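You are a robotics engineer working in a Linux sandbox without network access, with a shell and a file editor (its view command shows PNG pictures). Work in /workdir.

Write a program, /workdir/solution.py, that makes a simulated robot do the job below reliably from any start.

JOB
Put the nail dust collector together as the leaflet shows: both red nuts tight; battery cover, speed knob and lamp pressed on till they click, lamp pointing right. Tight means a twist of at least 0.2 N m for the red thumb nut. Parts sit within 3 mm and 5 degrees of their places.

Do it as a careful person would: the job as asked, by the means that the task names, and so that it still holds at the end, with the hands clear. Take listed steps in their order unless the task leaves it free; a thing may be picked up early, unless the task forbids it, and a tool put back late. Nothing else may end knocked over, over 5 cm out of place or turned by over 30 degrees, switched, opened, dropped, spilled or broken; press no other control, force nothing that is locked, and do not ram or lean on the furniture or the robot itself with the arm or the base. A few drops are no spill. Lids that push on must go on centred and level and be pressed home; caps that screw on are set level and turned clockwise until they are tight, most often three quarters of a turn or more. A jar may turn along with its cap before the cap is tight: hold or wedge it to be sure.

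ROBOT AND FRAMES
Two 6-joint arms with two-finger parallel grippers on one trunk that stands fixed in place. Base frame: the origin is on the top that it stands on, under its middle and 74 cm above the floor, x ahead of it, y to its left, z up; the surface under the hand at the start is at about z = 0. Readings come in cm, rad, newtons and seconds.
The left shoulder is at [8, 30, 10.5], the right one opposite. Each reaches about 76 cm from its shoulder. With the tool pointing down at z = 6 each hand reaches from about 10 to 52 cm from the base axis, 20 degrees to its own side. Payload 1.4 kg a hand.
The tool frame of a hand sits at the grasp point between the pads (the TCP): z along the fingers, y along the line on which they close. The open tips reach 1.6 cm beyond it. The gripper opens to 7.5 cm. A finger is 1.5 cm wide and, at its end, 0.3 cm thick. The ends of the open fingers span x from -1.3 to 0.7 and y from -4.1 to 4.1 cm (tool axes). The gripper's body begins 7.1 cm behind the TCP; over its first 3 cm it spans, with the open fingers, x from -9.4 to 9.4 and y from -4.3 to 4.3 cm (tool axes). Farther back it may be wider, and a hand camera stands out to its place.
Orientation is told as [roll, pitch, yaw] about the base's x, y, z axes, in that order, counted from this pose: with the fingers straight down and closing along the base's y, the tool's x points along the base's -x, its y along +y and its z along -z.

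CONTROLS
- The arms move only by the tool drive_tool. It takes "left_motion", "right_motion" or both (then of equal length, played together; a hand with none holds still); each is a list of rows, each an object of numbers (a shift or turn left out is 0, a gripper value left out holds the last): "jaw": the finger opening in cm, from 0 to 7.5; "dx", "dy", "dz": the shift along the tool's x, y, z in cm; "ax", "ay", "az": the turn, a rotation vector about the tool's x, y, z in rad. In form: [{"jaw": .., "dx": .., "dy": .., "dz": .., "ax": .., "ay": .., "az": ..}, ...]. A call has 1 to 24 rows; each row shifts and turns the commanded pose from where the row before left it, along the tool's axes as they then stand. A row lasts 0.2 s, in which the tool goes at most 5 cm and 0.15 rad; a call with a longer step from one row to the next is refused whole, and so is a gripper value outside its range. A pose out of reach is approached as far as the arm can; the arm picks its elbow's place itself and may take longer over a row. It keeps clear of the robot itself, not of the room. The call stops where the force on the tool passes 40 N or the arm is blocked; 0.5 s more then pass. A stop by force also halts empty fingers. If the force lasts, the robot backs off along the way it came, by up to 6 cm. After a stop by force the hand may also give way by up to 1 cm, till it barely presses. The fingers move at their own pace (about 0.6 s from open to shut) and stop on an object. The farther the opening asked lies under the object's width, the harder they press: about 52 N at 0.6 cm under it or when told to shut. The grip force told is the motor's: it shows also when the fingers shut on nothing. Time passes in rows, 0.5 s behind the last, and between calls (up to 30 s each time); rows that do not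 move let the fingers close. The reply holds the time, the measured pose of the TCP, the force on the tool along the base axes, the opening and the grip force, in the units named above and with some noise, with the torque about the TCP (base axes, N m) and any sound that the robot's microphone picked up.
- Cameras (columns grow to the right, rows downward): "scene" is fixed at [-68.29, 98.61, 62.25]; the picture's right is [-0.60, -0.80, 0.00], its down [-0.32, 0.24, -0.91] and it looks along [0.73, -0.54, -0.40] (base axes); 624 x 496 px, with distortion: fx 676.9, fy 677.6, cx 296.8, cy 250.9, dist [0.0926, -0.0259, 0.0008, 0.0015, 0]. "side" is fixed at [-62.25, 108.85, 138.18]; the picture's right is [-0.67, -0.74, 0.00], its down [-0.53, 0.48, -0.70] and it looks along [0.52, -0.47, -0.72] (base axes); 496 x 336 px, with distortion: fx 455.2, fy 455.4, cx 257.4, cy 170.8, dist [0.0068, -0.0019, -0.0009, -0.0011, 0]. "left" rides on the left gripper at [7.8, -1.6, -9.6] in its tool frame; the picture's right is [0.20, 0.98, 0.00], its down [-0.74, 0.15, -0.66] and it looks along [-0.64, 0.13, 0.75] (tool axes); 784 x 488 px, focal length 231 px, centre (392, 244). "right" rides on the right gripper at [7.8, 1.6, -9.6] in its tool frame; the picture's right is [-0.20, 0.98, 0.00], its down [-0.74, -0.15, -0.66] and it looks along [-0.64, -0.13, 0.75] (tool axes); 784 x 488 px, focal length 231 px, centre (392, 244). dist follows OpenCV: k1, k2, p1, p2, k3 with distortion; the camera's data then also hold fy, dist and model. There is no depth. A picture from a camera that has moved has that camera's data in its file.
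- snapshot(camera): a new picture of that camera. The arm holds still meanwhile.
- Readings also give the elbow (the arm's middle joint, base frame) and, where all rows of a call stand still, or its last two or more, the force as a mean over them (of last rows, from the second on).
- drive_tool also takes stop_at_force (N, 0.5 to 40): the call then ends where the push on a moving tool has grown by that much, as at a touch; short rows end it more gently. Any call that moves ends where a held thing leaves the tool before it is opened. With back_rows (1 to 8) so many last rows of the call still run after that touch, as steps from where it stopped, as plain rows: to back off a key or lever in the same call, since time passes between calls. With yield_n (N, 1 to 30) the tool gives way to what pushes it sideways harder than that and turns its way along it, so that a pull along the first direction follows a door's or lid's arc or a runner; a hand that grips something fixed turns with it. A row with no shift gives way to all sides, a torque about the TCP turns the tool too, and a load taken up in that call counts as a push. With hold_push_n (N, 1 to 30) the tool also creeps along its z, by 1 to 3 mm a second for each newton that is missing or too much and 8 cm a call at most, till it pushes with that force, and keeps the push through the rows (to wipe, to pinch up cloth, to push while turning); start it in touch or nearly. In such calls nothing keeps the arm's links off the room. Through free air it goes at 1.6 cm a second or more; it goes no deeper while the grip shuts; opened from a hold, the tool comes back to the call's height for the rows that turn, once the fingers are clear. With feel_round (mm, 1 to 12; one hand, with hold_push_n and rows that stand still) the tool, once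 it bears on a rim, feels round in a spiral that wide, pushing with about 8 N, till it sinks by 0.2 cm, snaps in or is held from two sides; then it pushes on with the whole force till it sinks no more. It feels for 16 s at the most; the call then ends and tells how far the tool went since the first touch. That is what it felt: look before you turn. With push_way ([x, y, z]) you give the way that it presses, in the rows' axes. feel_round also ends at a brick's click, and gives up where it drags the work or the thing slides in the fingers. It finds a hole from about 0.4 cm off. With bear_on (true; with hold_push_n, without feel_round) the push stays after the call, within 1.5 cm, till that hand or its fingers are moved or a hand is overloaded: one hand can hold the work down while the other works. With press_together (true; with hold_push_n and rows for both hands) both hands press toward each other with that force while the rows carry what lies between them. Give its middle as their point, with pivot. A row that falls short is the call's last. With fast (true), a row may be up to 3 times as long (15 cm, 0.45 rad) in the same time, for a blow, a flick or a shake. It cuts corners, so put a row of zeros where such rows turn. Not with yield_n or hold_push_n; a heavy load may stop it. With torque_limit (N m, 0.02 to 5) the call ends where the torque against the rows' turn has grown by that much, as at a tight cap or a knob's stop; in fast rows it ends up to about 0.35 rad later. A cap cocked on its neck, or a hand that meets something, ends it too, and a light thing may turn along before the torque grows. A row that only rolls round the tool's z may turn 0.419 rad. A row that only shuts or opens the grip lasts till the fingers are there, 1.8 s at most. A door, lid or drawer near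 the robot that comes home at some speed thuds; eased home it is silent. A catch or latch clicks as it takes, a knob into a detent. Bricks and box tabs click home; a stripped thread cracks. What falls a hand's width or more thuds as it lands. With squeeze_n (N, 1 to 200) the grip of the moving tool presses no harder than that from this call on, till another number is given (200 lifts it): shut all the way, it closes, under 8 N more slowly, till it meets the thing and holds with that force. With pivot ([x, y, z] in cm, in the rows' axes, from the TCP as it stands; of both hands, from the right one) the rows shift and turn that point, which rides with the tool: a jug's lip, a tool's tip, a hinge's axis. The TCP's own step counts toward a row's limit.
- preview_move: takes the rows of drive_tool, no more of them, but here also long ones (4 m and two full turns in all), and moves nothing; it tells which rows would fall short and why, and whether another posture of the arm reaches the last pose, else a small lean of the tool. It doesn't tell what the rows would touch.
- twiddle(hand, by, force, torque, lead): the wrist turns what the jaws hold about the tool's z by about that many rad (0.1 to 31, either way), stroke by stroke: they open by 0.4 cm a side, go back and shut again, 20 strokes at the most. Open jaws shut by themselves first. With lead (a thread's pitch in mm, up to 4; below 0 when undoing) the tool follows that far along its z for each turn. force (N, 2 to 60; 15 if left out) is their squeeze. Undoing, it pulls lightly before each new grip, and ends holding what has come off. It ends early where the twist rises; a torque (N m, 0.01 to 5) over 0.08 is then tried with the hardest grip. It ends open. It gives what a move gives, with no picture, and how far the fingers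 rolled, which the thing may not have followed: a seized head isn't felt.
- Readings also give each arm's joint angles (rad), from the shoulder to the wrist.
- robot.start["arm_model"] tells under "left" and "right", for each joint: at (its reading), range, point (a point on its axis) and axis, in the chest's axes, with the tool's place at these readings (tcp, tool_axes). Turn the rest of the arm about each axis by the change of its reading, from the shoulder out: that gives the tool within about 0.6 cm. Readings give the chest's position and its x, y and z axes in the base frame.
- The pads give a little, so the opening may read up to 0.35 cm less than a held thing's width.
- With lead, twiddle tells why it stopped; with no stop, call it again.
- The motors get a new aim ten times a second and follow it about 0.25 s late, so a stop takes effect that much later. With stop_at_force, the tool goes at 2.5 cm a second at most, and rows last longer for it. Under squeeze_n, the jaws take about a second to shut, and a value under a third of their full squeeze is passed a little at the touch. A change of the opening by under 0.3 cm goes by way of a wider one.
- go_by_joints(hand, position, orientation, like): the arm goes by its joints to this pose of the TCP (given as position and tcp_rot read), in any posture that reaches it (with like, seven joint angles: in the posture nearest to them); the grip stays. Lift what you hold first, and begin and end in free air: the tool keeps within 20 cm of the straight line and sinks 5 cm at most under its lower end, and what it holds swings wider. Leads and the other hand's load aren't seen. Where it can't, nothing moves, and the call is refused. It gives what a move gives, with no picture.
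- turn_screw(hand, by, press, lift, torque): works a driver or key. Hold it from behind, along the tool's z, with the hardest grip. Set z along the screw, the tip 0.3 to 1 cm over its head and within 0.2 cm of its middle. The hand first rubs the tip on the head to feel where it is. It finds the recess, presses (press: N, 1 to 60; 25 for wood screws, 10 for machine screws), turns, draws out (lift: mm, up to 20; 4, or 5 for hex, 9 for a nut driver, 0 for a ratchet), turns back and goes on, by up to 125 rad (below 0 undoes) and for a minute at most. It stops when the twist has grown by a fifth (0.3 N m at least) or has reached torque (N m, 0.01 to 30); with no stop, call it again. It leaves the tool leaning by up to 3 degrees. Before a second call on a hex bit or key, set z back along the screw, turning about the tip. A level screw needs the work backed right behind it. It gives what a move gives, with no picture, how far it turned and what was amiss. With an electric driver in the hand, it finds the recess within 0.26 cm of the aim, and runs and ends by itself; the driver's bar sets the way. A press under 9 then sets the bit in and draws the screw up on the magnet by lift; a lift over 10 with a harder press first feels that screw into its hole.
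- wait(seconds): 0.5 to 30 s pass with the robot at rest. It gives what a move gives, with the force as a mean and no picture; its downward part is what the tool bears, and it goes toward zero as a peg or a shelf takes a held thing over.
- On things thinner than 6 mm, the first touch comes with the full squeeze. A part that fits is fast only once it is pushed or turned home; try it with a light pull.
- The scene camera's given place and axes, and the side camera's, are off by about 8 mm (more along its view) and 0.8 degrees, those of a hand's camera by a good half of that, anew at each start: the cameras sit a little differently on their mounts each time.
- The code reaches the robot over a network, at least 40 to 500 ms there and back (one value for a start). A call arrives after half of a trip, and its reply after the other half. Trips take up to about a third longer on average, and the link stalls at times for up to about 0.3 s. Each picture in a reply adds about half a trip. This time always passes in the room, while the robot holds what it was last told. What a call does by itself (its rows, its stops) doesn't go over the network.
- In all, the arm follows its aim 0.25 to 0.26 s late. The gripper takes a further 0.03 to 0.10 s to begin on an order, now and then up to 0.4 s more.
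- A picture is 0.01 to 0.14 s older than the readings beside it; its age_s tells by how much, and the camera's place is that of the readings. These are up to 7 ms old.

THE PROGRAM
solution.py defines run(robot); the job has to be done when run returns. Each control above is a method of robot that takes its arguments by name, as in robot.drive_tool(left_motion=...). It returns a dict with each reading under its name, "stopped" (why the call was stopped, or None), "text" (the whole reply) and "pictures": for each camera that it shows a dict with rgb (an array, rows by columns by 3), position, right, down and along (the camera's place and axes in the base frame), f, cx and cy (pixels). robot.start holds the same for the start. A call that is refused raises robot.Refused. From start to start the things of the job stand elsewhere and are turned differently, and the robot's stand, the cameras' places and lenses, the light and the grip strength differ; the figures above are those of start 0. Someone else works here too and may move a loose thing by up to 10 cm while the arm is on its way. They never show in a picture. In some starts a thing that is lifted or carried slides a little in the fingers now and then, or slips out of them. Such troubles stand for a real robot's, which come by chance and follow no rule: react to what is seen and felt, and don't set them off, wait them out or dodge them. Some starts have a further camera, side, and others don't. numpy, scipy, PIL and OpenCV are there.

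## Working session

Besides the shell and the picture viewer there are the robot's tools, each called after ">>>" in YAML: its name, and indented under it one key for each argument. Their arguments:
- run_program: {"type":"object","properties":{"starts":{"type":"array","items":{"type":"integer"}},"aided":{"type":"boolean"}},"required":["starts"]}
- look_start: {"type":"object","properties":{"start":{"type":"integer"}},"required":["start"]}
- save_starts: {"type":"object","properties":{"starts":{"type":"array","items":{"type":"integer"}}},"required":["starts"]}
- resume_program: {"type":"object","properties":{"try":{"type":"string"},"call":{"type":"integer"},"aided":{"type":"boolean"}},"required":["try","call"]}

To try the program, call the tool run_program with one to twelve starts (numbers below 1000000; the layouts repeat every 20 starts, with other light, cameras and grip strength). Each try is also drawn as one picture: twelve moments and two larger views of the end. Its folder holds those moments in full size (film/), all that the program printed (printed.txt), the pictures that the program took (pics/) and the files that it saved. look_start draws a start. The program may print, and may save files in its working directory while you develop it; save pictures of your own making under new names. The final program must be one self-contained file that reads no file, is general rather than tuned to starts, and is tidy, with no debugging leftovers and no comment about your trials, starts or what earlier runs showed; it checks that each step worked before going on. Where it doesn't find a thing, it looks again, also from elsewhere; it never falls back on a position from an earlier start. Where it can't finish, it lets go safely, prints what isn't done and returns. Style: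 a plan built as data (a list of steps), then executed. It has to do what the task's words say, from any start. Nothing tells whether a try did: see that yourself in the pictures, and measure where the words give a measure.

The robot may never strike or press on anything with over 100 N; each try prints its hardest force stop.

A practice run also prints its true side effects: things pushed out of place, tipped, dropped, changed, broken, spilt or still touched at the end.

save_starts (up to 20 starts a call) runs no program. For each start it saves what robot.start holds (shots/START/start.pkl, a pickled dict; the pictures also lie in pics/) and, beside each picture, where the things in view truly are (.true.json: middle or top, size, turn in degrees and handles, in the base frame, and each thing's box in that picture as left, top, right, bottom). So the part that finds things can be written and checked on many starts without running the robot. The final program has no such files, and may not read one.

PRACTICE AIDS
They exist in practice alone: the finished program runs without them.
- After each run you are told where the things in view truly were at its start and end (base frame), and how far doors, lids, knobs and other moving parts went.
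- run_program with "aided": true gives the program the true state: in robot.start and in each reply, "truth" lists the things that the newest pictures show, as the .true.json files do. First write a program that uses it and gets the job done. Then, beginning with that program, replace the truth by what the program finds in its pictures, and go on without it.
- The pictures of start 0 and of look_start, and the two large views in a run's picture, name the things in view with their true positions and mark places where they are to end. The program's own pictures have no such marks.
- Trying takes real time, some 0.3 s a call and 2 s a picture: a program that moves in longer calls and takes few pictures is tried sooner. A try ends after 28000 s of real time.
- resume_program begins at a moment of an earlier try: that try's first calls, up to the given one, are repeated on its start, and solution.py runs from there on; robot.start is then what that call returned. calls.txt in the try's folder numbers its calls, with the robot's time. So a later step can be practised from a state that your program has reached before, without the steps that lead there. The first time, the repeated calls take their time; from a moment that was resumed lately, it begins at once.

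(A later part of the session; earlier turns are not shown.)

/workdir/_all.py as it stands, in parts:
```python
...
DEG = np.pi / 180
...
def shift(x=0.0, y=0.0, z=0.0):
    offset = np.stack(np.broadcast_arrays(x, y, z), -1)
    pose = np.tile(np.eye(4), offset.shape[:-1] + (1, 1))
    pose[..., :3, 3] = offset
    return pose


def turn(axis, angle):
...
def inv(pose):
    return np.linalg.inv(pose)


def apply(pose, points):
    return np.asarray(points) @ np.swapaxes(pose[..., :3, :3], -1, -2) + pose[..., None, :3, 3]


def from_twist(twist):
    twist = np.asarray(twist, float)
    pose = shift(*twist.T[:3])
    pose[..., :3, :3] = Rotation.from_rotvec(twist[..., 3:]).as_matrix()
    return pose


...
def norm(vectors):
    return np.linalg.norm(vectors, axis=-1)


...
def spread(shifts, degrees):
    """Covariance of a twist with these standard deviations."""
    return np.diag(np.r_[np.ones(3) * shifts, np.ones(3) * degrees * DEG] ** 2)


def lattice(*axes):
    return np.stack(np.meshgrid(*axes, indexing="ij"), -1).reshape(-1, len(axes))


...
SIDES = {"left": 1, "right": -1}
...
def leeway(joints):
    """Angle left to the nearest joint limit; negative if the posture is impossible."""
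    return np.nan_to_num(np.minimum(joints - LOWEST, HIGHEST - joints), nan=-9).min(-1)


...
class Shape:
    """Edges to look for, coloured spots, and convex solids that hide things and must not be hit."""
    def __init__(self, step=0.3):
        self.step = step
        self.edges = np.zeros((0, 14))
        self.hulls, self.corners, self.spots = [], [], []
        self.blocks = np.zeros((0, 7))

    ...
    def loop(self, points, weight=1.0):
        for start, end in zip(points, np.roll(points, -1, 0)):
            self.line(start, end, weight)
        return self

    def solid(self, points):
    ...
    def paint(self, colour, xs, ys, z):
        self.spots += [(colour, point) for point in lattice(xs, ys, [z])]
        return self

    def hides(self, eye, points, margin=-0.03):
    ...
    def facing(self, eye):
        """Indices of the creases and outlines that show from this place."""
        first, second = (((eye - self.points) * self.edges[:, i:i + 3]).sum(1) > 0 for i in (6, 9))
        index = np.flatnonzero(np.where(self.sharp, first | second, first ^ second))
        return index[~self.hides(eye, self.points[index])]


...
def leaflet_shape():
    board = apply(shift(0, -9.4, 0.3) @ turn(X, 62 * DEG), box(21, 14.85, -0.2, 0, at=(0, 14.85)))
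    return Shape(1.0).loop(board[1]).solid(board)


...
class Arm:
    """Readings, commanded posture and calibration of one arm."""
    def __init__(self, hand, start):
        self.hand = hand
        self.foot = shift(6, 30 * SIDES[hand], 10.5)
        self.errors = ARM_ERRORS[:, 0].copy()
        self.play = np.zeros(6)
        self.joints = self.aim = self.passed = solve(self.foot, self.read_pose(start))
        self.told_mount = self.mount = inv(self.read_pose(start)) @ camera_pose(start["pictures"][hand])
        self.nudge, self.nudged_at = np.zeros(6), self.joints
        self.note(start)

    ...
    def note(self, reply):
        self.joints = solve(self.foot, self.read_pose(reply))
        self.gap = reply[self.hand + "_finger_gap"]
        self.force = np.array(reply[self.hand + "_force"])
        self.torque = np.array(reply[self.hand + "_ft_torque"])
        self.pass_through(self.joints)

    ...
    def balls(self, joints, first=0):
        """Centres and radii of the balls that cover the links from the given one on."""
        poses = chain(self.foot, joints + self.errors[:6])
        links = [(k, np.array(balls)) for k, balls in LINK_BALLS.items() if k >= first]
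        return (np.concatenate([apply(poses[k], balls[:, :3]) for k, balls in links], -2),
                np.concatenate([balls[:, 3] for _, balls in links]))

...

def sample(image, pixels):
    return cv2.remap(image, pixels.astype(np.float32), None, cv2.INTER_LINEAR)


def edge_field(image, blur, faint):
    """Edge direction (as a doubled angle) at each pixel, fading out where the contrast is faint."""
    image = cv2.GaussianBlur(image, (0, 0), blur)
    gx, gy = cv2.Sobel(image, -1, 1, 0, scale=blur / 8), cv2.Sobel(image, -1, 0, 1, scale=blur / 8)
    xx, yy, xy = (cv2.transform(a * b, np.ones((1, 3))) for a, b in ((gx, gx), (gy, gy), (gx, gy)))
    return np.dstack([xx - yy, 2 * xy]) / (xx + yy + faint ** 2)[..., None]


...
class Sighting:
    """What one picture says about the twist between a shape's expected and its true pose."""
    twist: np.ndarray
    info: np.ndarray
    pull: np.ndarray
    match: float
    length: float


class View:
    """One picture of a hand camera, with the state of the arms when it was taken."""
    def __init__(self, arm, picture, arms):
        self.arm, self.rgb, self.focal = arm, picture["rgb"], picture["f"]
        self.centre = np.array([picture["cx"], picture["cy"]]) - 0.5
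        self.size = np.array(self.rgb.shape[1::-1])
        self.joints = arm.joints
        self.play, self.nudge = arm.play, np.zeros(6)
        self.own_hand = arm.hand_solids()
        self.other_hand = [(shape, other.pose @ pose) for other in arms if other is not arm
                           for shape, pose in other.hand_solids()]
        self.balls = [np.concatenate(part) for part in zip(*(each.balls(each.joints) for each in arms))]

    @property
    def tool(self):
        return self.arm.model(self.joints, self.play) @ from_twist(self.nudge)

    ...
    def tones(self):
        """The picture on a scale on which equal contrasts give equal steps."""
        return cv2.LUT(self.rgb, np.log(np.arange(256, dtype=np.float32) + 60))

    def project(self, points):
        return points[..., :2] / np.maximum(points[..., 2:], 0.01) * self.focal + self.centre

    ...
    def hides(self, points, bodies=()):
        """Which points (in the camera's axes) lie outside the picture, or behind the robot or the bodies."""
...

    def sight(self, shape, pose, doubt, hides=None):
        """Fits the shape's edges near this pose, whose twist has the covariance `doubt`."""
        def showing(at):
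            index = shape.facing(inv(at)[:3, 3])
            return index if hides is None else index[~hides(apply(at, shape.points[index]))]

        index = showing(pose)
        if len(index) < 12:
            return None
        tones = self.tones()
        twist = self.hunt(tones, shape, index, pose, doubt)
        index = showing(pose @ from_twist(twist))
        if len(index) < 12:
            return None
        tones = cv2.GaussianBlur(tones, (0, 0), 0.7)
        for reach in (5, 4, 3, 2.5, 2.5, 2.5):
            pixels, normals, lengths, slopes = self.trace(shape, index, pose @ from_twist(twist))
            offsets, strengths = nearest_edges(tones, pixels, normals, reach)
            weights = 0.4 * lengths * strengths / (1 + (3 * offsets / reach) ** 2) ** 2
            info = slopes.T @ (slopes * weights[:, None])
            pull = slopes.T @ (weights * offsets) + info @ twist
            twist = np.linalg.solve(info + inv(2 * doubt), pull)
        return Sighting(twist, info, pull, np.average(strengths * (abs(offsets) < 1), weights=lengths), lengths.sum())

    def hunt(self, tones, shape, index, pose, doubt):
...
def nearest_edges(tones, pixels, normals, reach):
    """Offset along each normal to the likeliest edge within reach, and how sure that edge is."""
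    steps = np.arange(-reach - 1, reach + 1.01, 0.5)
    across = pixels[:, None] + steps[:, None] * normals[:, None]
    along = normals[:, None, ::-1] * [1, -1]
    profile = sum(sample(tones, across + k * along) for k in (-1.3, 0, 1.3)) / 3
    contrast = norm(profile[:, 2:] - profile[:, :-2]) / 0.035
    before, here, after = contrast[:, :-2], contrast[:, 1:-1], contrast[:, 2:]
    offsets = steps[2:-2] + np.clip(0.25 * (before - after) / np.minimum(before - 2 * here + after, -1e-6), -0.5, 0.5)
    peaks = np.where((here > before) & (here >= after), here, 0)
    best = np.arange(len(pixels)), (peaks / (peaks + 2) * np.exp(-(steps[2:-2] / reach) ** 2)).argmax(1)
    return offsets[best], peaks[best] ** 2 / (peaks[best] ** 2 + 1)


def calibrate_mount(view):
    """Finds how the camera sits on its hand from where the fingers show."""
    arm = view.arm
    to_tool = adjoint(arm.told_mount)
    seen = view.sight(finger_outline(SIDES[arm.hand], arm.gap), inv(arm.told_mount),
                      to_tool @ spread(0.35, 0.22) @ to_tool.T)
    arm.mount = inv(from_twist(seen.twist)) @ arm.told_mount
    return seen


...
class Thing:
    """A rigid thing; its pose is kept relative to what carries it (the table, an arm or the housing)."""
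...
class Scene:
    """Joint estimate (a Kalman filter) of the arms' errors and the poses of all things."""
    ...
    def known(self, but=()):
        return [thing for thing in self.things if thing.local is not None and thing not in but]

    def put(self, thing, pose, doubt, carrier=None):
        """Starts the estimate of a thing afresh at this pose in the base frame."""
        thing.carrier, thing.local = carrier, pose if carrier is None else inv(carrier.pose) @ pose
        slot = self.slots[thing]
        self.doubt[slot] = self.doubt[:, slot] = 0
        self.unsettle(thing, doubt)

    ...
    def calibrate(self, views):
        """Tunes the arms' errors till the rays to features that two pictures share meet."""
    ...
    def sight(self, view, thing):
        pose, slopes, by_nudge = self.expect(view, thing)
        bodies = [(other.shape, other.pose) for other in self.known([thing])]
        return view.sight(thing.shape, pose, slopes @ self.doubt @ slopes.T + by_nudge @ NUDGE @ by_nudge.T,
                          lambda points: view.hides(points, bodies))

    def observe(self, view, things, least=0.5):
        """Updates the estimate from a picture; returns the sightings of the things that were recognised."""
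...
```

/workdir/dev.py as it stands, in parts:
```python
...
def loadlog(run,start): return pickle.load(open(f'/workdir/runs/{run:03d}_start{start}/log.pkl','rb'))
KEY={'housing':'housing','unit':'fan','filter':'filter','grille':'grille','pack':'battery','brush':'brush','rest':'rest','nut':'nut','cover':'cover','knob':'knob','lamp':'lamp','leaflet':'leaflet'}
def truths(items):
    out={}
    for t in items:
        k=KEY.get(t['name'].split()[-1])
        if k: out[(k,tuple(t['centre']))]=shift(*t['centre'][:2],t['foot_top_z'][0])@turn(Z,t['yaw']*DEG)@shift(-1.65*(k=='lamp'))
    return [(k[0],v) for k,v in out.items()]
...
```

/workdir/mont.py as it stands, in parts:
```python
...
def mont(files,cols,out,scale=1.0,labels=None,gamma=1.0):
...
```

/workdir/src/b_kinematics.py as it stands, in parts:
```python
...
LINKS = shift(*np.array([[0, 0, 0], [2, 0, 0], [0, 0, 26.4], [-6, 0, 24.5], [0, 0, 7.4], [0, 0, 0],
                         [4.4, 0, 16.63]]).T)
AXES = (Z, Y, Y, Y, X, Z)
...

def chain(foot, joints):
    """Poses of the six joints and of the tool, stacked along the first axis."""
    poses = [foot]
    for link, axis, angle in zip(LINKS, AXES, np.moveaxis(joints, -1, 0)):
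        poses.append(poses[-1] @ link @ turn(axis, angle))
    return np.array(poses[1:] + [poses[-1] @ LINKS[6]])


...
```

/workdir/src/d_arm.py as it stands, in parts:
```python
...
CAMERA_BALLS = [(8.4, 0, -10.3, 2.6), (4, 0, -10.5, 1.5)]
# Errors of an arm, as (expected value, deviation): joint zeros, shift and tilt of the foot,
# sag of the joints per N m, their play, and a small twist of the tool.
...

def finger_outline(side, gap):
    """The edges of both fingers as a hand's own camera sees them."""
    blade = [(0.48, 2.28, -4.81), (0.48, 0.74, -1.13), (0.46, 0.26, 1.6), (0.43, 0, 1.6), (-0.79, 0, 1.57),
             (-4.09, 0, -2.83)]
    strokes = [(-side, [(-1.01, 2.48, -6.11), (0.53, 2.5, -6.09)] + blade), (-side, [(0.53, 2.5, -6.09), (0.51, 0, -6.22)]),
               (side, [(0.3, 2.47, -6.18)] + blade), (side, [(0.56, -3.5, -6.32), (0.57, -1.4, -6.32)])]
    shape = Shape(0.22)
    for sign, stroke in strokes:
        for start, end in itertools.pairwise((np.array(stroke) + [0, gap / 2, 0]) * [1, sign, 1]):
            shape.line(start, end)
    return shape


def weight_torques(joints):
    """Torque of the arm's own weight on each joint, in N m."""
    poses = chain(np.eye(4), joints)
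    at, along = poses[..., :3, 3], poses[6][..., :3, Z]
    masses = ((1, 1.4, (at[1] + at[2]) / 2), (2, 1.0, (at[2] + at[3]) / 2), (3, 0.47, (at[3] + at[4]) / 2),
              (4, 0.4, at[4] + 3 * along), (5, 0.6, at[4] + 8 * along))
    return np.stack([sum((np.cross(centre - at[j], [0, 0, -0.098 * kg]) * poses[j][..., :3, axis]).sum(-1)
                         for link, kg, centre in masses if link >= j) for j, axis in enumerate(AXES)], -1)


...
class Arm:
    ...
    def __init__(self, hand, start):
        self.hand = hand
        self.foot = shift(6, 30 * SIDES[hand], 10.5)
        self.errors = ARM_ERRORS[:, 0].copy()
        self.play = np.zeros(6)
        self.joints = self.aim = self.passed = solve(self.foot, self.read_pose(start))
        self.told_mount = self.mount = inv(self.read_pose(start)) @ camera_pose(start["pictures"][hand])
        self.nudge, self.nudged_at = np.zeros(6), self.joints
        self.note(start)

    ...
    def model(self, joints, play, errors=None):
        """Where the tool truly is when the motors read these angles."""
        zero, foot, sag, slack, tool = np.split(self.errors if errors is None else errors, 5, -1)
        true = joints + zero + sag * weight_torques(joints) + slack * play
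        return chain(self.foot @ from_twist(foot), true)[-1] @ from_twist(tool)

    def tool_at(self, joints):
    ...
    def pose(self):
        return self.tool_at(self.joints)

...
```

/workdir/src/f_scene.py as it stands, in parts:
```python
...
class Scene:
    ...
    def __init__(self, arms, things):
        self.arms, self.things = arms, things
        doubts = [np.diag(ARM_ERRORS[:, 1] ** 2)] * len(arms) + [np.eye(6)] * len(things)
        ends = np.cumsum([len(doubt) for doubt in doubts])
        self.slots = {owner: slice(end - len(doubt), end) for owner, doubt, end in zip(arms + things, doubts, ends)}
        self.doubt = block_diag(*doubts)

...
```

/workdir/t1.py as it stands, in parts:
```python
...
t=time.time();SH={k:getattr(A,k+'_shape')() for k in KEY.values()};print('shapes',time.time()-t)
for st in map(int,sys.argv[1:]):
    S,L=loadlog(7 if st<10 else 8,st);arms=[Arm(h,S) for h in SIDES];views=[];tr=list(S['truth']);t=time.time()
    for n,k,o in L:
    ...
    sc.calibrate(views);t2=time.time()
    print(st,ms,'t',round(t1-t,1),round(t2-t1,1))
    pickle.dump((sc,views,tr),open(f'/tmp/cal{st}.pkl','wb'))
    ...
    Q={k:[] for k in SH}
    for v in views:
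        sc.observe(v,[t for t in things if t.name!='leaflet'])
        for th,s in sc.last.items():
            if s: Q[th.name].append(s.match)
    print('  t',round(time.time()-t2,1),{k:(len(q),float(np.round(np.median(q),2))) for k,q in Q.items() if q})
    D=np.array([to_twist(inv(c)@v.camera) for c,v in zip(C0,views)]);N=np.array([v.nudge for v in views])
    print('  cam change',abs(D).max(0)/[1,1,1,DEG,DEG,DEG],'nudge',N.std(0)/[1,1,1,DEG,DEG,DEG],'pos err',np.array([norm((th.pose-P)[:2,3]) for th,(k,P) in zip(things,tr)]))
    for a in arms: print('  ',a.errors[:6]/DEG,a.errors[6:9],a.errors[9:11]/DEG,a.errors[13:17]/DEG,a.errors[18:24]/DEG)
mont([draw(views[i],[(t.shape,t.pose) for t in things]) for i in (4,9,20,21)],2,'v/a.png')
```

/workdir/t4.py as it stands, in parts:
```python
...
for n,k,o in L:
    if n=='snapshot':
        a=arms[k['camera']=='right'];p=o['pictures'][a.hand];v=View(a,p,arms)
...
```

```bash
cd /workdir && python - <<'EOF'
import re
def sub(f,a,b):
    s=open(f).read();assert a in s,(f,a);open(f,'w').write(s.replace(a,b))
s=open('src/d_arm.py').read()
i=s.index('# Errors of an arm');j=s.index('def finger_outline')
s=s[:i]+'''# Errors of such an arm, typical and their deviation: the joints' zeros, their sag per N m and
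# their play (degrees); then the twists of the foot, of five links and of the tool (cm, degrees).
ERROR_UNITS = np.ravel([[DEG] * 6] * 3 + [[1, 1, 1, DEG, DEG, DEG]] * 7)
TYPICAL_ERRORS = ERROR_UNITS * np.ravel(
    [[0, 0.4, -0.1, 0, 0, 0], [0, 0.01, 0.05, 0.43, 0.96, 0], [-0.11, -0.03, -0.01, -0.01, -0.02, 0],
     [0.25, 0, -0.4, 0, -0.9, 0]] + [[0] * 6] * 5 + [[0.07, 0, -0.2, 0, 0, 0]])
ERROR_DEVIATIONS = ERROR_UNITS * np.ravel(
    [[0.4, 0.5, 0.6, 2.3, 1.6, 3], [0, 0.03, 0.03, 0.06, 0.08, 0], [0.03] * 6, [1, 0.45, 0.25, 0.25, 0.3, 0]]
    + [[0.12, 0.04, 0.12, 0.1, 0.1, 0.1]] * 5 + [[0.1, 0.05, 0.1, 0.17, 0.15, 0.4]])


'''+s[j:]
open('src/d_arm.py','w').write(s)
sub('src/d_arm.py','ARM_ERRORS[:, 0].copy()','TYPICAL_ERRORS')
sub('src/d_arm.py','''        zero, foot, sag, slack, tool = np.split(self.errors if errors is None else errors, 5, -1)
        true = joints + zero + sag * weight_torques(joints) + slack * play
        return chain(self.foot @ from_twist(foot), true)[-1] @ from_twist(tool)
''','''        zero, sag, slack, *twists = np.split(self.errors if errors is None else errors, 10, -1)
        links = [link @ from_twist(twist) for link, twist in zip(LINKS, twists)]
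        return chain(self.foot, joints + zero + sag * weight_torques(joints) + slack * play, links)[-1]
''')
sub('src/b_kinematics.py','''def chain(foot, joints):
    """Poses of the six joints and of the tool, stacked along the first axis."""
    poses = [foot]
    for link, axis, angle in zip(LINKS, AXES''','''def chain(foot, joints, links=LINKS):
    """The poses of the six joints and of the tool."""
    poses = [foot]
    for link, axis, angle in zip(links, AXES''')
sub('src/b_kinematics.py','np.array(poses[1:] + [poses[-1] @ LINKS[6]])','poses[1:] + [poses[-1] @ links[6]]')
sub('src/d_arm.py','at, along = poses[..., :3, 3], poses','at, along = [pose[..., :3, 3] for pose in poses], poses')
sub('src/f_scene.py','ARM_ERRORS[:, 1]','ERROR_DEVIATIONS')
sub('t1.py',"    for a in arms: print('  ',a.errors[:6]/DEG,a.errors[6:9],a.errors[9:11]/DEG,a.errors[13:17]/DEG,a.errors[18:24]/DEG)\n","""    for v in views:
        P=np.c_[lattice(np.arange(8,66,3.),np.arange(-55,56,3.)),np.zeros(20*37)];B=[(t.shape,t.pose) for t in things]
        p=apply(inv(v.camera),P);p=p[~v.hides(p,B)];ref=np.median(sample(v.rgb,v.project(p)[None])[0],0)
        COL.setdefault('table',[]).extend(np.log((sample(v.rgb,v.project(p)[None])[0][::10]+5.)/(ref+5)));COL.setdefault('ref',[]).append(np.log(ref+5))
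        for n,t in enumerate(things):
            if not t.shape.spots: continue
            p=apply(inv(v.camera)@t.pose,[s[1] for s in t.shape.spots]);p=p[~v.hides(p,B[:n]+B[n+1:])]
            if len(p): COL.setdefault(t.name,[]).extend(np.log((sample(v.rgb,v.project(p)[None])[0]+5.)/(ref+5)))
for k,c in COL.items():
    c=np.array(c);f=np.c_[c.mean(1),c[:,0]-c[:,1],c[:,2]-c[:,1]];print(k.ljust(8),*np.percentile(f,[3,15,50,85,97],axis=0).T)
""")
sub('t1.py',"for st in","COL={}\nfor st in")
sub('t1.py',"    print('  t',round","    if 0: print('  t',round")
sub('t1.py',"    print(st,ms","    if 0: print(st,ms")
open('ed.py','w').write('''def sub(f,a,b):
    import glob
    f=glob.glob(f'/workdir/src/{f}_*.py')[0] if len(f)==1 else f
    s=open(f).read();assert s.count(a)==1,(f,a,s.count(a));open(f,'w').write(s.replace(a,b))
def cut(f,a,b,new):
    import glob
    f=glob.glob(f'/workdir/src/{f}_*.py')[0] if len(f)==1 else f
    s=open(f).read();i=s.index(a);j=s.index(b,i+1) if b else len(s);open(f,'w').write(s[:i]+new+s[j:])
''')
EOF
python t1.py 0 1 2 3 4 5 6 7 8 9
```

```text
shapes 0.12908196449279785
  cam change [ 0.60  0.68  0.51  0.58  0.68  0.39] nudge [ 0.04  0.05  0.03  0.12  0.08  0.10] pos err [ 0.22  0.14  0.54  0.40  0.09  0.22  0.19  0.26  0.17  0.19  0.15  0.00  0.04]
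  cam change [ 0.44  0.44  0.35  0.48  0.44  0.32] nudge [ 0.05  0.04  0.03  0.07  0.07  0.08] pos err [ 0.15  0.05  0.42  0.39  0.09  0.12  0.22  0.15  0.16  0.15  0.07  0.16  0.00]
  cam change [ 1.04  1.13  1.11  0.74  1.28  1.16] nudge [ 0.09  0.06  0.09  0.13  0.15  0.11] pos err [ 0.18  0.06  0.35  0.31  0.06  0.22  0.25  0.16  0.09  0.10  0.11  0.11  0.00]
  cam change [ 0.58  0.53  0.53  0.55  0.52  0.51] nudge [ 0.04  0.05  0.03  0.09  0.08  0.09] pos err [ 0.20  0.12  0.34  0.46  0.13  0.13  0.20  0.07  0.12  0.10  0.05  0.23  0.00]
  cam change [ 0.71  0.77  0.52  0.32  0.62  0.15] nudge [ 0.04  0.03  0.03  0.09  0.07  0.08] pos err [ 0.16  0.11  0.39  0.33  0.13  0.17  0.04  0.15  0.12  0.14  0.14  0.13  0.00]
  cam change [ 0.46  0.60  0.25  0.52  0.46  0.37] nudge [ 0.04  0.02  0.03  0.05  0.11  0.07] pos err [ 0.15  0.08  0.40  0.43  0.13  0.18  0.13  0.13  0.12  0.09  0.11  0.20  0.00]
  cam change [ 0.55  0.66  0.29  0.50  0.57  0.37] nudge [ 0.04  0.04  0.04  0.10  0.08  0.07] pos err [ 0.15  0.11  0.44  0.52  0.18  0.19  0.21  0.09  0.11  0.11  0.05  0.21  0.00]
  cam change [ 0.60  0.68  0.35  0.49  0.58  0.39] nudge [ 0.04  0.04  0.02  0.08  0.07  0.06] pos err [ 0.22  0.06  0.42  0.48  0.07  0.07  0.10  0.09  0.19  0.09  0.05  0.11  0.00]
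  cam change [ 0.35  0.35  0.37  0.55  0.57  0.33] nudge [ 0.04  0.03  0.03  0.09  0.08  0.06] pos err [ 0.11  0.08  0.28  0.34  0.19  0.08  0.16  0.17  0.15  0.15  0.10  0.17  0.00]
  cam change [ 0.99  0.83  0.79  0.33  0.49  0.26] nudge [ 0.03  0.06  0.04  0.09  0.09  0.07] pos err [ 0.19  0.12  0.35  0.35  0.09  0.27  0.24  0.27  0.24  0.14  0.23  0.23  0.00]
table    [-0.87 -0.36  0.00  0.24  0.57] [-0.05 -0.02  0.00  0.04  0.12] [-0.33 -0.06  0.00  0.05  0.12]
ref      [ 4.00  4.10  4.35  4.71  4.85] [-0.05 -0.02  0.00  0.04  0.08] [-0.31 -0.06  0.00  0.04  0.06]
housing  [ 0.32  0.48  0.82  1.05  1.24] [-0.01  0.00  0.02  0.03  0.04] [-0.06 -0.05 -0.02  0.02  0.07]
filter   [-0.04  0.10  0.28  0.66  0.98] [-0.63 -0.58 -0.48 -0.26 -0.11] [-0.06 -0.05 -0.03  0.01  0.04]
grille   [-0.63 -0.31  0.58  1.05  1.29] [-0.02  0.01  0.18  0.26  0.29] [-0.26 -0.19 -0.08 -0.01  0.02]
battery  [-0.59 -0.26 -0.12  0.09  0.33] [-0.65 -0.56 -0.46 -0.34 -0.19] [ 0.40  0.52  0.59  0.65  0.77]
rest     [-0.29 -0.04  0.16  0.29  0.39] [ 0.01  0.03  0.05  0.07  0.09] [-0.01  0.03  0.06  0.11  0.16]
nut      [-0.99 -0.57 -0.18  0.17  0.46] [ 0.50  0.79  1.04  1.12  1.21] [-0.29 -0.19 -0.10 -0.00  0.08]
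cover    [ 0.08  0.33  0.47  0.57  0.73] [ 0.23  0.35  0.38  0.40  0.41] [ 0.04  0.07  0.10  0.15  0.20]
fan      [-1.21 -0.84 -0.61 -0.21 -0.00] [-0.06 -0.04 -0.01  0.02  0.04] [-0.07 -0.02  0.02  0.07  0.12]
brush    [-0.59 -0.35 -0.02  0.19  0.34] [ 0.28  0.32  0.35  0.40  0.44] [ 0.40  0.44  0.50  0.56  0.61]
lamp     [-0.07  0.30  0.69  0.82  0.90] [-0.02 -0.00  0.02  0.04  0.05] [-0.13 -0.05 -0.01  0.05  0.11]
knob     [-0.32 -0.10  0.24  0.55  0.64] [ 0.27  0.34  0.37  0.40  0.43] [-0.04  0.02  0.08  0.12  0.16]
```

```bash
cd /workdir && cat > src/g_finder.py <<'EOF'
# ---------------------------------------------------------------- finding things

TABLE = ((1, -85), (74, 75))
# A colour is (lightness over the table's, red over green, blue over green) as logarithms: middle, leeway.
COLOURS = {
    "white": ((0.8, 0.02, -0.02), (0.5, 0.12, 0.16)),
    "black": ((-0.8, 0, 0), (0.6, 0.15, 0.2)),
    "teal": ((0.3, -0.46, -0.03), (0.8, 0.22, 0.18)),
    "copper": ((0.5, 0.2, -0.1), (1.0, 0.14, 0.18)),
    "blue": ((-0.1, -0.46, 0.6), (0.8, 0.3, 0.3)),
    "mauve": ((0.15, 0.06, 0.08), (0.5, 0.1, 0.14)),
    "red": ((-0.2, 1.02, -0.1), (0.9, 0.35, 0.25)),
    "pink": ((0.4, 0.38, 0.1), (0.7, 0.15, 0.15)),
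    "purple": ((0, 0.36, 0.5), (0.7, 0.18, 0.2)),
}
FLAT = spread([0.5, 0.5, 0.01], [0.02, 0.02, 3])


def likeness(colour, rgb, table_tone):
    red, green, blue = np.moveaxis(np.log(rgb + np.float32(5)), -1, 0)
    values = ((red + green + blue) / 3 - table_tone, red - green, blue - green)
    return np.exp(-0.5 * sum(((value - middle) / leeway) ** 2 for value, middle, leeway in zip(values, *COLOURS[colour])))


class Chart:
    """Pictures laid over one another on level planes, where a thing's outline and colour can be sought."""

    CELL = 0.4

    def __init__(self, views, bodies, area=TABLE):
        self.views = [(view, inv(view.camera)) for view in views]
        self.bodies, self.layers, self.shares = bodies, {}, {}
        self.grid = np.stack(np.meshgrid(*[np.arange(*ends, self.CELL) for ends in zip(*area)], [0], indexing="ij"),
                             -1)[:, :, 0].astype(np.float32)

    def share(self, z):
        """How much each picture counts at each cell, by how well it shows it."""
        level = 3 * (z // 3) + 2.9
        if level not in self.shares:
            coarse = cv2.resize(self.grid, None, fx=0.25, fy=0.25) + [0, 0, level]
            weights = []
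            for view, into in self.views:
                points = apply(into, coarse.reshape(-1, 3))
                sharpness = max(inv(into)[Z, 3] - level, 0) / np.maximum(norm(points), 25) ** 3
                weights.append((sharpness * ~view.hides(points, self.bodies)).reshape(coarse.shape[:2]))
            self.shares[level] = np.float32(weights / (np.sum(weights, 0) + 4e-5))
        return self.shares[level]

    def layer(self, z, colour=None):
        """Edge directions at this height, or the likeness to a colour."""
        if (z, colour) not in self.layers:
            total = np.zeros(self.grid.shape[:2] + (1 if colour else 2,), np.float32)
            for (view, into), share in zip(self.views, self.share(z)):
                pixels = view.project(cv2.transform(self.grid, (into @ shift(z=z))[:3]))
                found = (likeness(colour, sample(view.rgb, pixels), view.table_tone)[..., None] if colour
                         else edge_field(sample(view.tones(), pixels), 0.8, 0.04))
                total += found * cv2.resize(share, total.shape[1::-1])[..., None]
            self.layers[z, colour] = total
        return self.layers[z, colour]

    def stamp(self, images, points, weights):
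        """Weighted mean of the images, each read at its point's offset from every cell."""
        total = np.zeros(self.grid.shape[:2], np.float32)
        for image, cells, weight in zip(images, np.round(points[:, :2] / self.CELL).astype(int), weights / sum(weights)):
            source, target = (tuple(slice(max(s * c, 0), max(n + min(s * c, 0), 0)) for c, n in zip(cells, total.shape))
                              for s in (1, -1))
            total[target] += np.float32(weight) * image[source]
        return total

    def candidates(self, shape, stance, period):
        """Yields (score, pose) for a shape that rests in this stance, best first."""
        random = np.random.default_rng(0)
        index = shape.facing(apply(inv(stance), [[0, 0, 1000]])[0])
        index = index[abs(shape.tangents[index] @ stance[Z, :3]) < 0.5]
        index = random.choice(index, 100, p=shape.weights[index] / shape.weights[index].sum())
        spots = np.array([point for _, point in shape.spots])
        heights = [np.round(apply(stance, points)[:, Z] * 2) / 2 for points in (shape.points[index], spots)]
        bearings = np.arange(12) * np.pi / 6
        edges = {z: np.maximum(np.tensordot(np.float32([np.cos(bearings), np.sin(bearings)]), self.layer(z), (0, 2)), 0)
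                 for z in set(heights[0])}
        tints = [self.layer(z, colour)[..., 0] for (colour, _), z in zip(shape.spots, heights[1])]
        best, best_yaw = np.zeros((2,) + self.grid.shape[:2])
        for yaw in np.arange(0, period + 1e-6, 0.7 / norm(apply(stance, shape.points)[:, :2]).max()):
            pose = turn(Z, yaw) @ stance
            dx, dy, _ = pose[:3, :3] @ shape.tangents[index].T
            ways = np.round(np.arctan2(dy, dx) * 12 / np.pi).astype(int) % 12
            score = self.stamp([edges[z][way] for z, way in zip(heights[0], ways)], apply(pose, shape.points[index]),
                               np.ones(len(index)))
            score *= self.stamp(tints, apply(pose, spots), np.ones(len(spots)))
            best_yaw[score > best] = yaw
            best = np.maximum(best, score)
        while best.max() > 0.03:
            cell = np.unravel_index(best.argmax(), best.shape)
            yield best[cell], shift(*self.grid[cell]) @ turn(Z, best_yaw[cell]) @ stance
            best[norm(self.grid - self.grid[cell]) < 2] = 0


EOF
python - <<'EOF'
from ed import *
sub('c','return Shape(1.0).loop(board[1]).solid(board)','return Shape(1.0).loop(board[1]).solid(board).paint("paper", (-18, 0, 18), (-8.5,), 2.0)')
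sub('g','    "black":','    "paper": ((0.4, 0.04, -0.08), (0.9, 0.2, 0.3)),\n    "black":')
sub('e','''        self.balls = [np.concatenate(part) for part in zip(*(each.balls(each.joints) for each in arms))]
''','''        self.balls = [np.concatenate(part) for part in zip(*(each.balls(each.joints) for each in arms))]
        table = apply(inv(self.camera), lattice(np.arange(5, 68, 3.0), np.arange(-60, 61, 3.0), [0]))
        table = sample(self.rgb, self.project(table)[None])[0][~self.hides(table)]
        self.table_tone = float(np.log(np.median(table if len(table) > 20 else self.rgb) + 5))
''')
EOF
cat > t5.py <<'EOF'
from dev import *
SH={k:getattr(A,k+'_shape')() for k in KEY.values()}
PER=dict(housing=2,leaflet=2,lamp=2,knob=0,nut=0,brush=0)
for st in map(int,sys.argv[1:]):
    S,L=loadlog(7 if st<10 else 8,st);arms=[Arm(h,S) for h in SIDES];views=[];tr=list(S['truth']);t=time.time()
    for n,k,o in L:
        if n=='snapshot': a=arms[k['camera']=='right'];views.append(View(a,o['pictures'][a.hand],arms));tr+=o['truth']
        else:
            for a in arms: a.note(o)
    for a in arms:
        v=View(a,dict(S['pictures'][a.hand],rgb=np.median([v.rgb for v in views if v.arm is a],0).astype(np.uint8)),arms);s=calibrate_mount(v)
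    tr=truths(tr);things=[Thing(k,SH[k]) for k in 'housing leaflet filter grille fan cover battery brush rest knob nut lamp'.split()];sc=Scene(arms,things)
    sc.calibrate(views);t1=time.time();out=[]
    for n,th in enumerate(things):
        if n<3: ch=Chart(views,[(t.shape,t.pose) for t in sc.known()])
        per=PER.get(th.name,1)*np.pi;C=list(itertools.islice(ch.candidates(th.shape,np.eye(4),per),6))
        err=[min([norm((P-Q)[:2,3]) for k,Q in tr if k==th.name]+[99]) for s,P in C]
        out.append(f"{th.name} "+','.join(f"{s:.2f}{'*' if e<1.2 else ''}" for (s,P),e in list(zip(C,err))[:3]))
        if n<2:
            sc.put(th,C[0][1],FLAT)
            for v in views: sc.observe(v,[th])
    print(st,round(t1-t),round(time.time()-t1),' | '.join(out))
mont([np.uint8(255*norm(ch.layer(z)))[::-1,::-1,None].repeat(3,2) for z in (.5,2.5)],1,'v/a.png',2.5)
EOF
python t5.py 0 1 2 3 4 & python t5.py 5 6 7 8 9; wait
```

```text
5 6 12 housing 0.60*,0.45,0.38 | leaflet 0.65,0.59,0.53 | filter 0.30,0.17,0.16 | grille 0.13,0.12,0.11 | fan 0.20*,0.17,0.16 | cover 0.55*,0.22,0.19 | battery 0.38*,0.19,0.17 | brush 0.11*,0.09,0.04 | rest 0.59*,0.47,0.43 | knob 0.21,0.20,0.19 | nut 0.16,0.08*,0.06 | lamp 0.19*,0.16,0.14
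6 6 13 housing 0.34*,0.25,0.25 | leaflet 0.67*,0.62,0.58 | filter 0.11,0.10,0.10 | grille 0.13,0.12,0.11* | fan 0.23*,0.16,0.16 | cover 0.67*,0.25,0.23 | battery 0.28*,0.16,0.14 | brush 0.16*,0.06,0.05 | rest 0.32*,0.24,0.23 | knob 0.28,0.23,0.21 | nut 0.17*,0.17*,0.04 | lamp 0.27*,0.16,0.14
7 6 14 housing 0.62*,0.44,0.40 | leaflet 0.63,0.61,0.55 | filter 0.13,0.10,0.10 | grille 0.10,0.10,0.09 | fan 0.19*,0.17,0.16 | cover 0.27*,0.18,0.14 | battery 0.38*,0.16,0.15 | brush 0.14*,0.07*,0.04 | rest 0.48*,0.35,0.31 | knob 0.21,0.20*,0.20 | nut 0.29*,0.27*,0.04 | lamp 0.25*,0.15,0.14
8 6 16 housing 0.55*,0.41,0.37 | leaflet 0.71*,0.65,0.53 | filter 0.22*,0.14,0.14 | grille 0.11,0.11,0.10 | fan 0.27*,0.16,0.16 | cover 0.19,0.14,0.13 | battery 0.44*,0.21,0.17 | brush 0.13*,0.07,0.06 | rest 0.24,0.21,0.21 | knob 0.25*,0.19,0.18 | nut 0.26*,0.22*,0.05 | lamp 0.24*,0.15,0.14
9 6 14 housing 0.60*,0.38,0.38 | leaflet 0.64,0.60*,0.57 | filter 0.10,0.10,0.09 | grille 0.33,0.18,0.16 | fan 0.34*,0.18,0.16 | cover 0.60*,0.23,0.22 | battery 0.45*,0.21,0.17 | brush 0.19*,0.09,0.05 | rest 0.62*,0.49,0.45 | knob 0.28*,0.26,0.22 | nut 0.17,0.16*,0.03* | lamp 0.18*,0.13,0.13
0 6 12 housing 0.62*,0.42,0.40 | leaflet 0.54,0.54*,0.48 | filter 0.14,0.11,0.10 | grille 0.14,0.11,0.10 | fan 0.19*,0.15,0.14 | cover 0.60*,0.25,0.23 | battery 0.14,0.12,0.09 | brush 0.15,0.11*,0.03 | rest 0.33*,0.26,0.25 | knob 0.27,0.23,0.20 | nut 0.25*,0.23*,0.04 | lamp 0.16,0.15,0.14
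1 5 12 housing 0.57*,0.42,0.38 | leaflet 0.60,0.54*,0.50 | filter 0.54*,0.33,0.32 | grille 0.14,0.13,0.12 | fan 0.28*,0.19,0.18 | cover 0.56*,0.22,0.22 | battery 0.44*,0.20,0.16 | brush 0.13*,0.08,0.04* | rest 0.61*,0.48,0.47 | knob 0.22*,0.21,0.20 | nut 0.22*,0.10,0.06 | lamp 0.22*,0.16,0.13
2 6 13 housing 0.26*,0.22,0.21 | leaflet 0.62*,0.58,0.54* | filter 0.50*,0.33,0.31 | grille 0.21,0.19,0.18 | fan 0.25*,0.16,0.14 | cover 0.65*,0.25,0.24 | battery 0.23*,0.22,0.15 | brush 0.21,0.16,0.16 | rest 0.24,0.23,0.23 | knob 0.25*,0.24,0.20 | nut 0.28*,0.12*,0.05 | lamp 0.24*,0.15,0.12
3 8 16 housing 0.57*,0.38,0.35 | leaflet 0.67,0.60,0.55 | filter 0.49*,0.30,0.29 | grille 0.10,0.09,0.09 | fan 0.24*,0.18,0.17 | cover 0.68*,0.34,0.24 | battery 0.57*,0.27,0.22 | brush 0.17*,0.09,0.06 | rest 0.61*,0.44,0.43 | knob 0.29*,0.28,0.25 | nut 0.22*,0.19*,0.04 | lamp 0.20*,0.15,0.13
4 8 16 housing 0.60*,0.39,0.37 | leaflet 0.53,0.50*,0.47 | filter 0.08,0.07,0.07 | grille 0.29,0.15,0.15 | fan 0.28*,0.17,0.17 | cover 0.20*,0.18,0.14 | battery 0.38*,0.17,0.15 | brush 0.18*,0.07,0.04* | rest 0.25,0.24,0.24 | knob 0.29*,0.24,0.22 | nut 0.23*,0.23*,0.05 | lamp 0.21*,0.15,0.14
```

View /workdir/v/a.png

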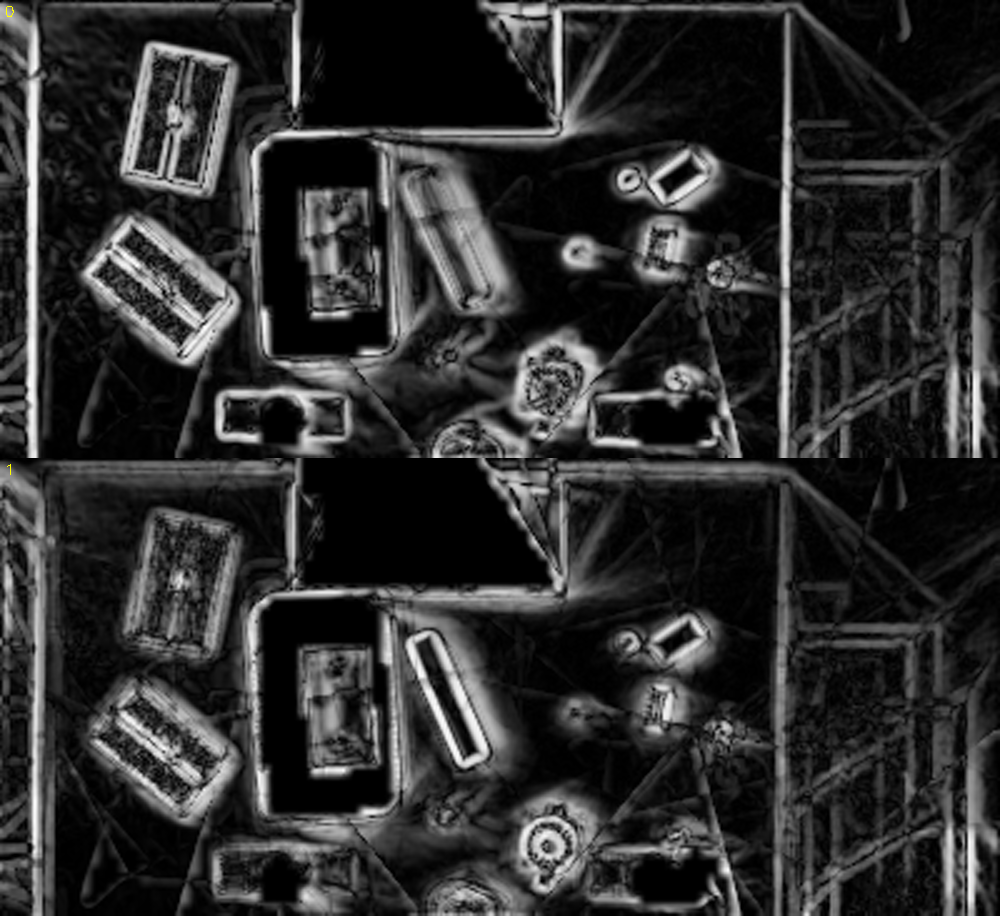

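```bash
cd /workdir && python - <<'EOF'
from ed import *
sub('g','np.arctan2(dy, dx) * 12','np.arctan2(-dy, dx) * 12')
sub('e','''    match: float
    length: float
''','''    match: float
    tint: float
    length: float
''')
sub('e','''        return Sighting(twist, info, pull, np.average(strengths * (abs(offsets) < 1), weights=lengths), lengths.sum())
''','''        match = np.average(strengths * (abs(offsets) < 1), weights=lengths)
        return Sighting(twist, info, pull, match, self.tint(shape, pose @ from_twist(twist), hides), lengths.sum())

    def tint(self, shape, pose, hides):
        """How well the colour at the shape's spots fits; 0.5 if none of them shows."""
        spots = apply(pose, shape.spots)
        showing = ~hides(spots)
        if not showing.any():
            return 0.5
        return likeness(shape.colour, sample(self.rgb, self.project(spots[None, showing])), self.table_tone).mean()
''')
sub('e','def sight(self, shape, pose, doubt, hides=None):','def sight(self, shape, pose, doubt, hides):')
sub('e','return index if hides is None else index[','return index[')
sub('e','to_tool @ spread(0.35, 0.22) @ to_tool.T)','to_tool @ spread(0.35, 0.22) @ to_tool.T, lambda points: points[:, Z] < 0)')
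s=open('src/g_finder.py').read();i=s.index('# A colour is');j=s.index('FLAT =');k=s.index('def likeness');l=s.index('class Chart')
sub('e','def sample(',s[i:j]+'\n\n'+s[k:l]+'def sample(')
open('src/g_finder.py','w').write(s[:i]+s[j:k]+s[l:])
sub('c','self.hulls, self.corners, self.spots = [], [], []','self.hulls, self.corners = [], []\n        self.colour, self.spots = None, np.zeros((0, 3))')
sub('c','self.spots += [(colour, point) for point in lattice(xs, ys, [z])]','self.colour, self.spots = colour, np.vstack([self.spots, lattice(xs, ys, [z])])')
sub('g','        spots = np.array([point for _, point in shape.spots])\n','')
sub('g','(shape.points[index], spots)]','(shape.points[index], shape.spots)]')
sub('g','[self.layer(z, colour)[..., 0] for (colour, _), z in zip(shape.spots, heights[1])]','[self.layer(z, shape.colour)[..., 0] for z in heights[1]]')
sub('g','apply(pose, spots), np.ones(len(spots))','apply(pose, shape.spots), np.ones(len(tints))')
sub('e','''    contrast = norm(profile[:, 2:] - profile[:, :-2]) / 0.035
''','''    lengthwise = norm(lanes[2] - lanes[0])[:, 1:-1] / 2.6
    contrast = np.maximum(norm(profile[:, 2:] - profile[:, :-2]), 1e-6) / 0.035
    parallel = (contrast * 0.035 > 2 * lengthwise)[:, 1:-1]
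''')
sub('e','''    profile = sum(sample(tones, across + k * along) for k in (-1.3, 0, 1.3)) / 3
''','''    lanes = [sample(tones, across + k * along) for k in (-1.3, 0, 1.3)]
    profile = sum(lanes) / 3
''')
sub('e','(here > before) & (here >= after), here','(here > before) & (here >= after) & parallel, here')
cut('t5.py','        if n<3: ch','    print(st,','''        if n<3: ch=Chart(views,[(t.shape,t.pose) for t in sc.known()])
        per=PER.get(th.name,1)*np.pi;C=list(itertools.islice(ch.candidates(th.shape,np.eye(4),per),3))
        err=[min([norm((P-Q)[:2,3]) for k,Q in tr if k==th.name]+[99]) for s,P in C];txt=[];D=FLAT+(n==1)*spread([2,0,0],0)
        for (s,P),e in zip(C,err):
            sc.put(th,P,D);B=[(t.shape,t.pose) for t in sc.known([th])]
            def show(v):
                p=apply(inv(v.camera)@P,th.shape.points[::len(th.shape.points)//25]);return (~v.hides(p,B)).mean()**2/norm(p).mean()
            ss=[x for x in [sc.sight(v,th) for v in sorted(views,key=show)[-5:]] if x]
            if e<1.2 or e>5 or n==1 and not txt: txt.append(f"{'*' if e<1.2 else ''}{s*100:.0f}/{np.mean([x.match for x in ss] or 0)*100:.0f}/{np.mean([x.tint for x in ss] or 0)*100:.0f}")
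        out.append(f"{th.name[:4]} "+' '.join(txt));sc.put(th,C[np.argmin(err)][1],D)
        if n<2:
            for v in views: sc.observe(v,[th])
''')
EOF
python t5.py 0 1 2 3 4 & python t5.py 5 6 7 8 9; wait
```

```text
5 6 21 hous *63/84/82 | leaf 65/88/92 53/87/92 | filt *59/91/87 | gril *41/89/56 | fan *40/73/88 | cove *63/88/84 | batt *50/80/89 | brus *27/70/80 | rest *63/89/89 | knob 31/57/50 27/53/36 27/39/44 | nut *33/84/67 *16/80/71 11/63/20 | lamp *47/63/78 16/26/57 15/34/58
6 5 21 hous *61/81/86 | leaf *68/87/93 | filt *58/87/88 | gril *37/75/59 | fan *40/72/88 | cove *70/93/96 | batt *50/74/94 | brus *36/60/80 | rest *68/88/92 | knob 36/0/0 31/0/0 30/35/56 | nut *40/85/82 *37/76/86 8/68/19 | lamp *46/68/85 19/35/66
7 5 22 hous *65/81/88 | leaf 63/81/94 | filt *43/85/81 | gril *40/89/65 | fan *41/68/87 18/16/75 | cove *72/87/94 | batt *46/80/88 | brus *34/66/86 | rest *54/89/84 | knob *51/82/82 38/0/0 37/0/0 | nut *56/85/97 *52/88/88 7/0/0 | lamp *41/60/78 17/29/52 15/24/70
8 5 22 hous *58/87/84 | leaf *71/88/94 53/86/87 | filt *58/89/89 | gril *37/91/61 | fan *37/73/89 17/19/61 | cove *78/94/95 | batt *55/81/95 | brus *26/66/76 | rest *50/93/71 | knob *58/83/88 36/0/0 35/68/50 | nut *57/90/91 *51/89/89 7/67/50 | lamp *46/66/69 18/28/55 *14/43/53
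9 5 24 hous *63/73/93 | leaf 64/86/95 *60/87/94 | filt *46/79/79 | gril *37/75/65 | fan *45/72/81 | cove *77/89/97 | batt *46/79/81 | brus *42/68/92 | rest *74/86/94 | knob *74/82/97 36/0/0 33/43/39 | nut *39/83/80 *36/68/67 7/0/0 | lamp 17/28/25
0 6 23 hous *65/82/86 | leaf 56/77/91 48/80/85 | filt *54/87/85 31/37/32 | gril *43/88/69 | fan *38/71/76 | cove *72/88/93 | batt *43/72/89 | brus *31/63/91 | rest *62/87/82 | knob *45/85/61 36/0/0 31/46/37 | nut *52/85/90 *46/80/92 10/81/50 | lamp *43/64/79 20/35/68 15/42/31
1 5 21 hous *60/83/82 | leaf 62/86/93 *57/87/93 | filt *54/85/74 | gril *41/83/67 | fan *40/70/88 | cove *74/89/95 | batt *44/76/93 | brus *31/66/94 | rest *69/89/94 | knob *61/85/82 37/0/0 34/0/0 | nut *50/84/84 *24/83/54 10/0/0 | lamp *49/64/85 17/25/55
2 6 23 hous *54/83/77 | leaf *62/81/89 | filt *53/87/80 | gril *42/78/66 21/51/44 | fan *35/73/76 | cove  | batt  | brus 24/28/91 15/17/76 | rest *44/86/69 *26/86/69 | knob *61/79/87 32/37/50 29/45/50 | nut 9/0/0 | lamp 17/31/55 12/32/80
3 6 22 hous *61/84/86 | leaf 66/89/94 | filt *48/86/77 | gril  | fan *37/69/85 | cove *81/87/98 | batt *57/74/91 | brus *37/66/94 | rest *68/94/92 | knob *70/78/96 36/0/0 32/0/0 | nut *45/87/92 *42/86/82 6/0/0 | lamp 16/28/64 *15/34/70
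4 5 23 hous *64/83/85 | leaf 53/85/91 *50/86/91 | filt *54/90/77 | gril *40/87/65 | fan *38/77/82 | cove *76/89/96 | batt *47/83/91 | brus *35/66/87 | rest *59/86/83 | knob *67/82/92 39/64/50 36/0/0 | nut *51/76/95 *44/90/94 5/78/50 | lamp *35/67/76 17/30/61 16/22/38
```

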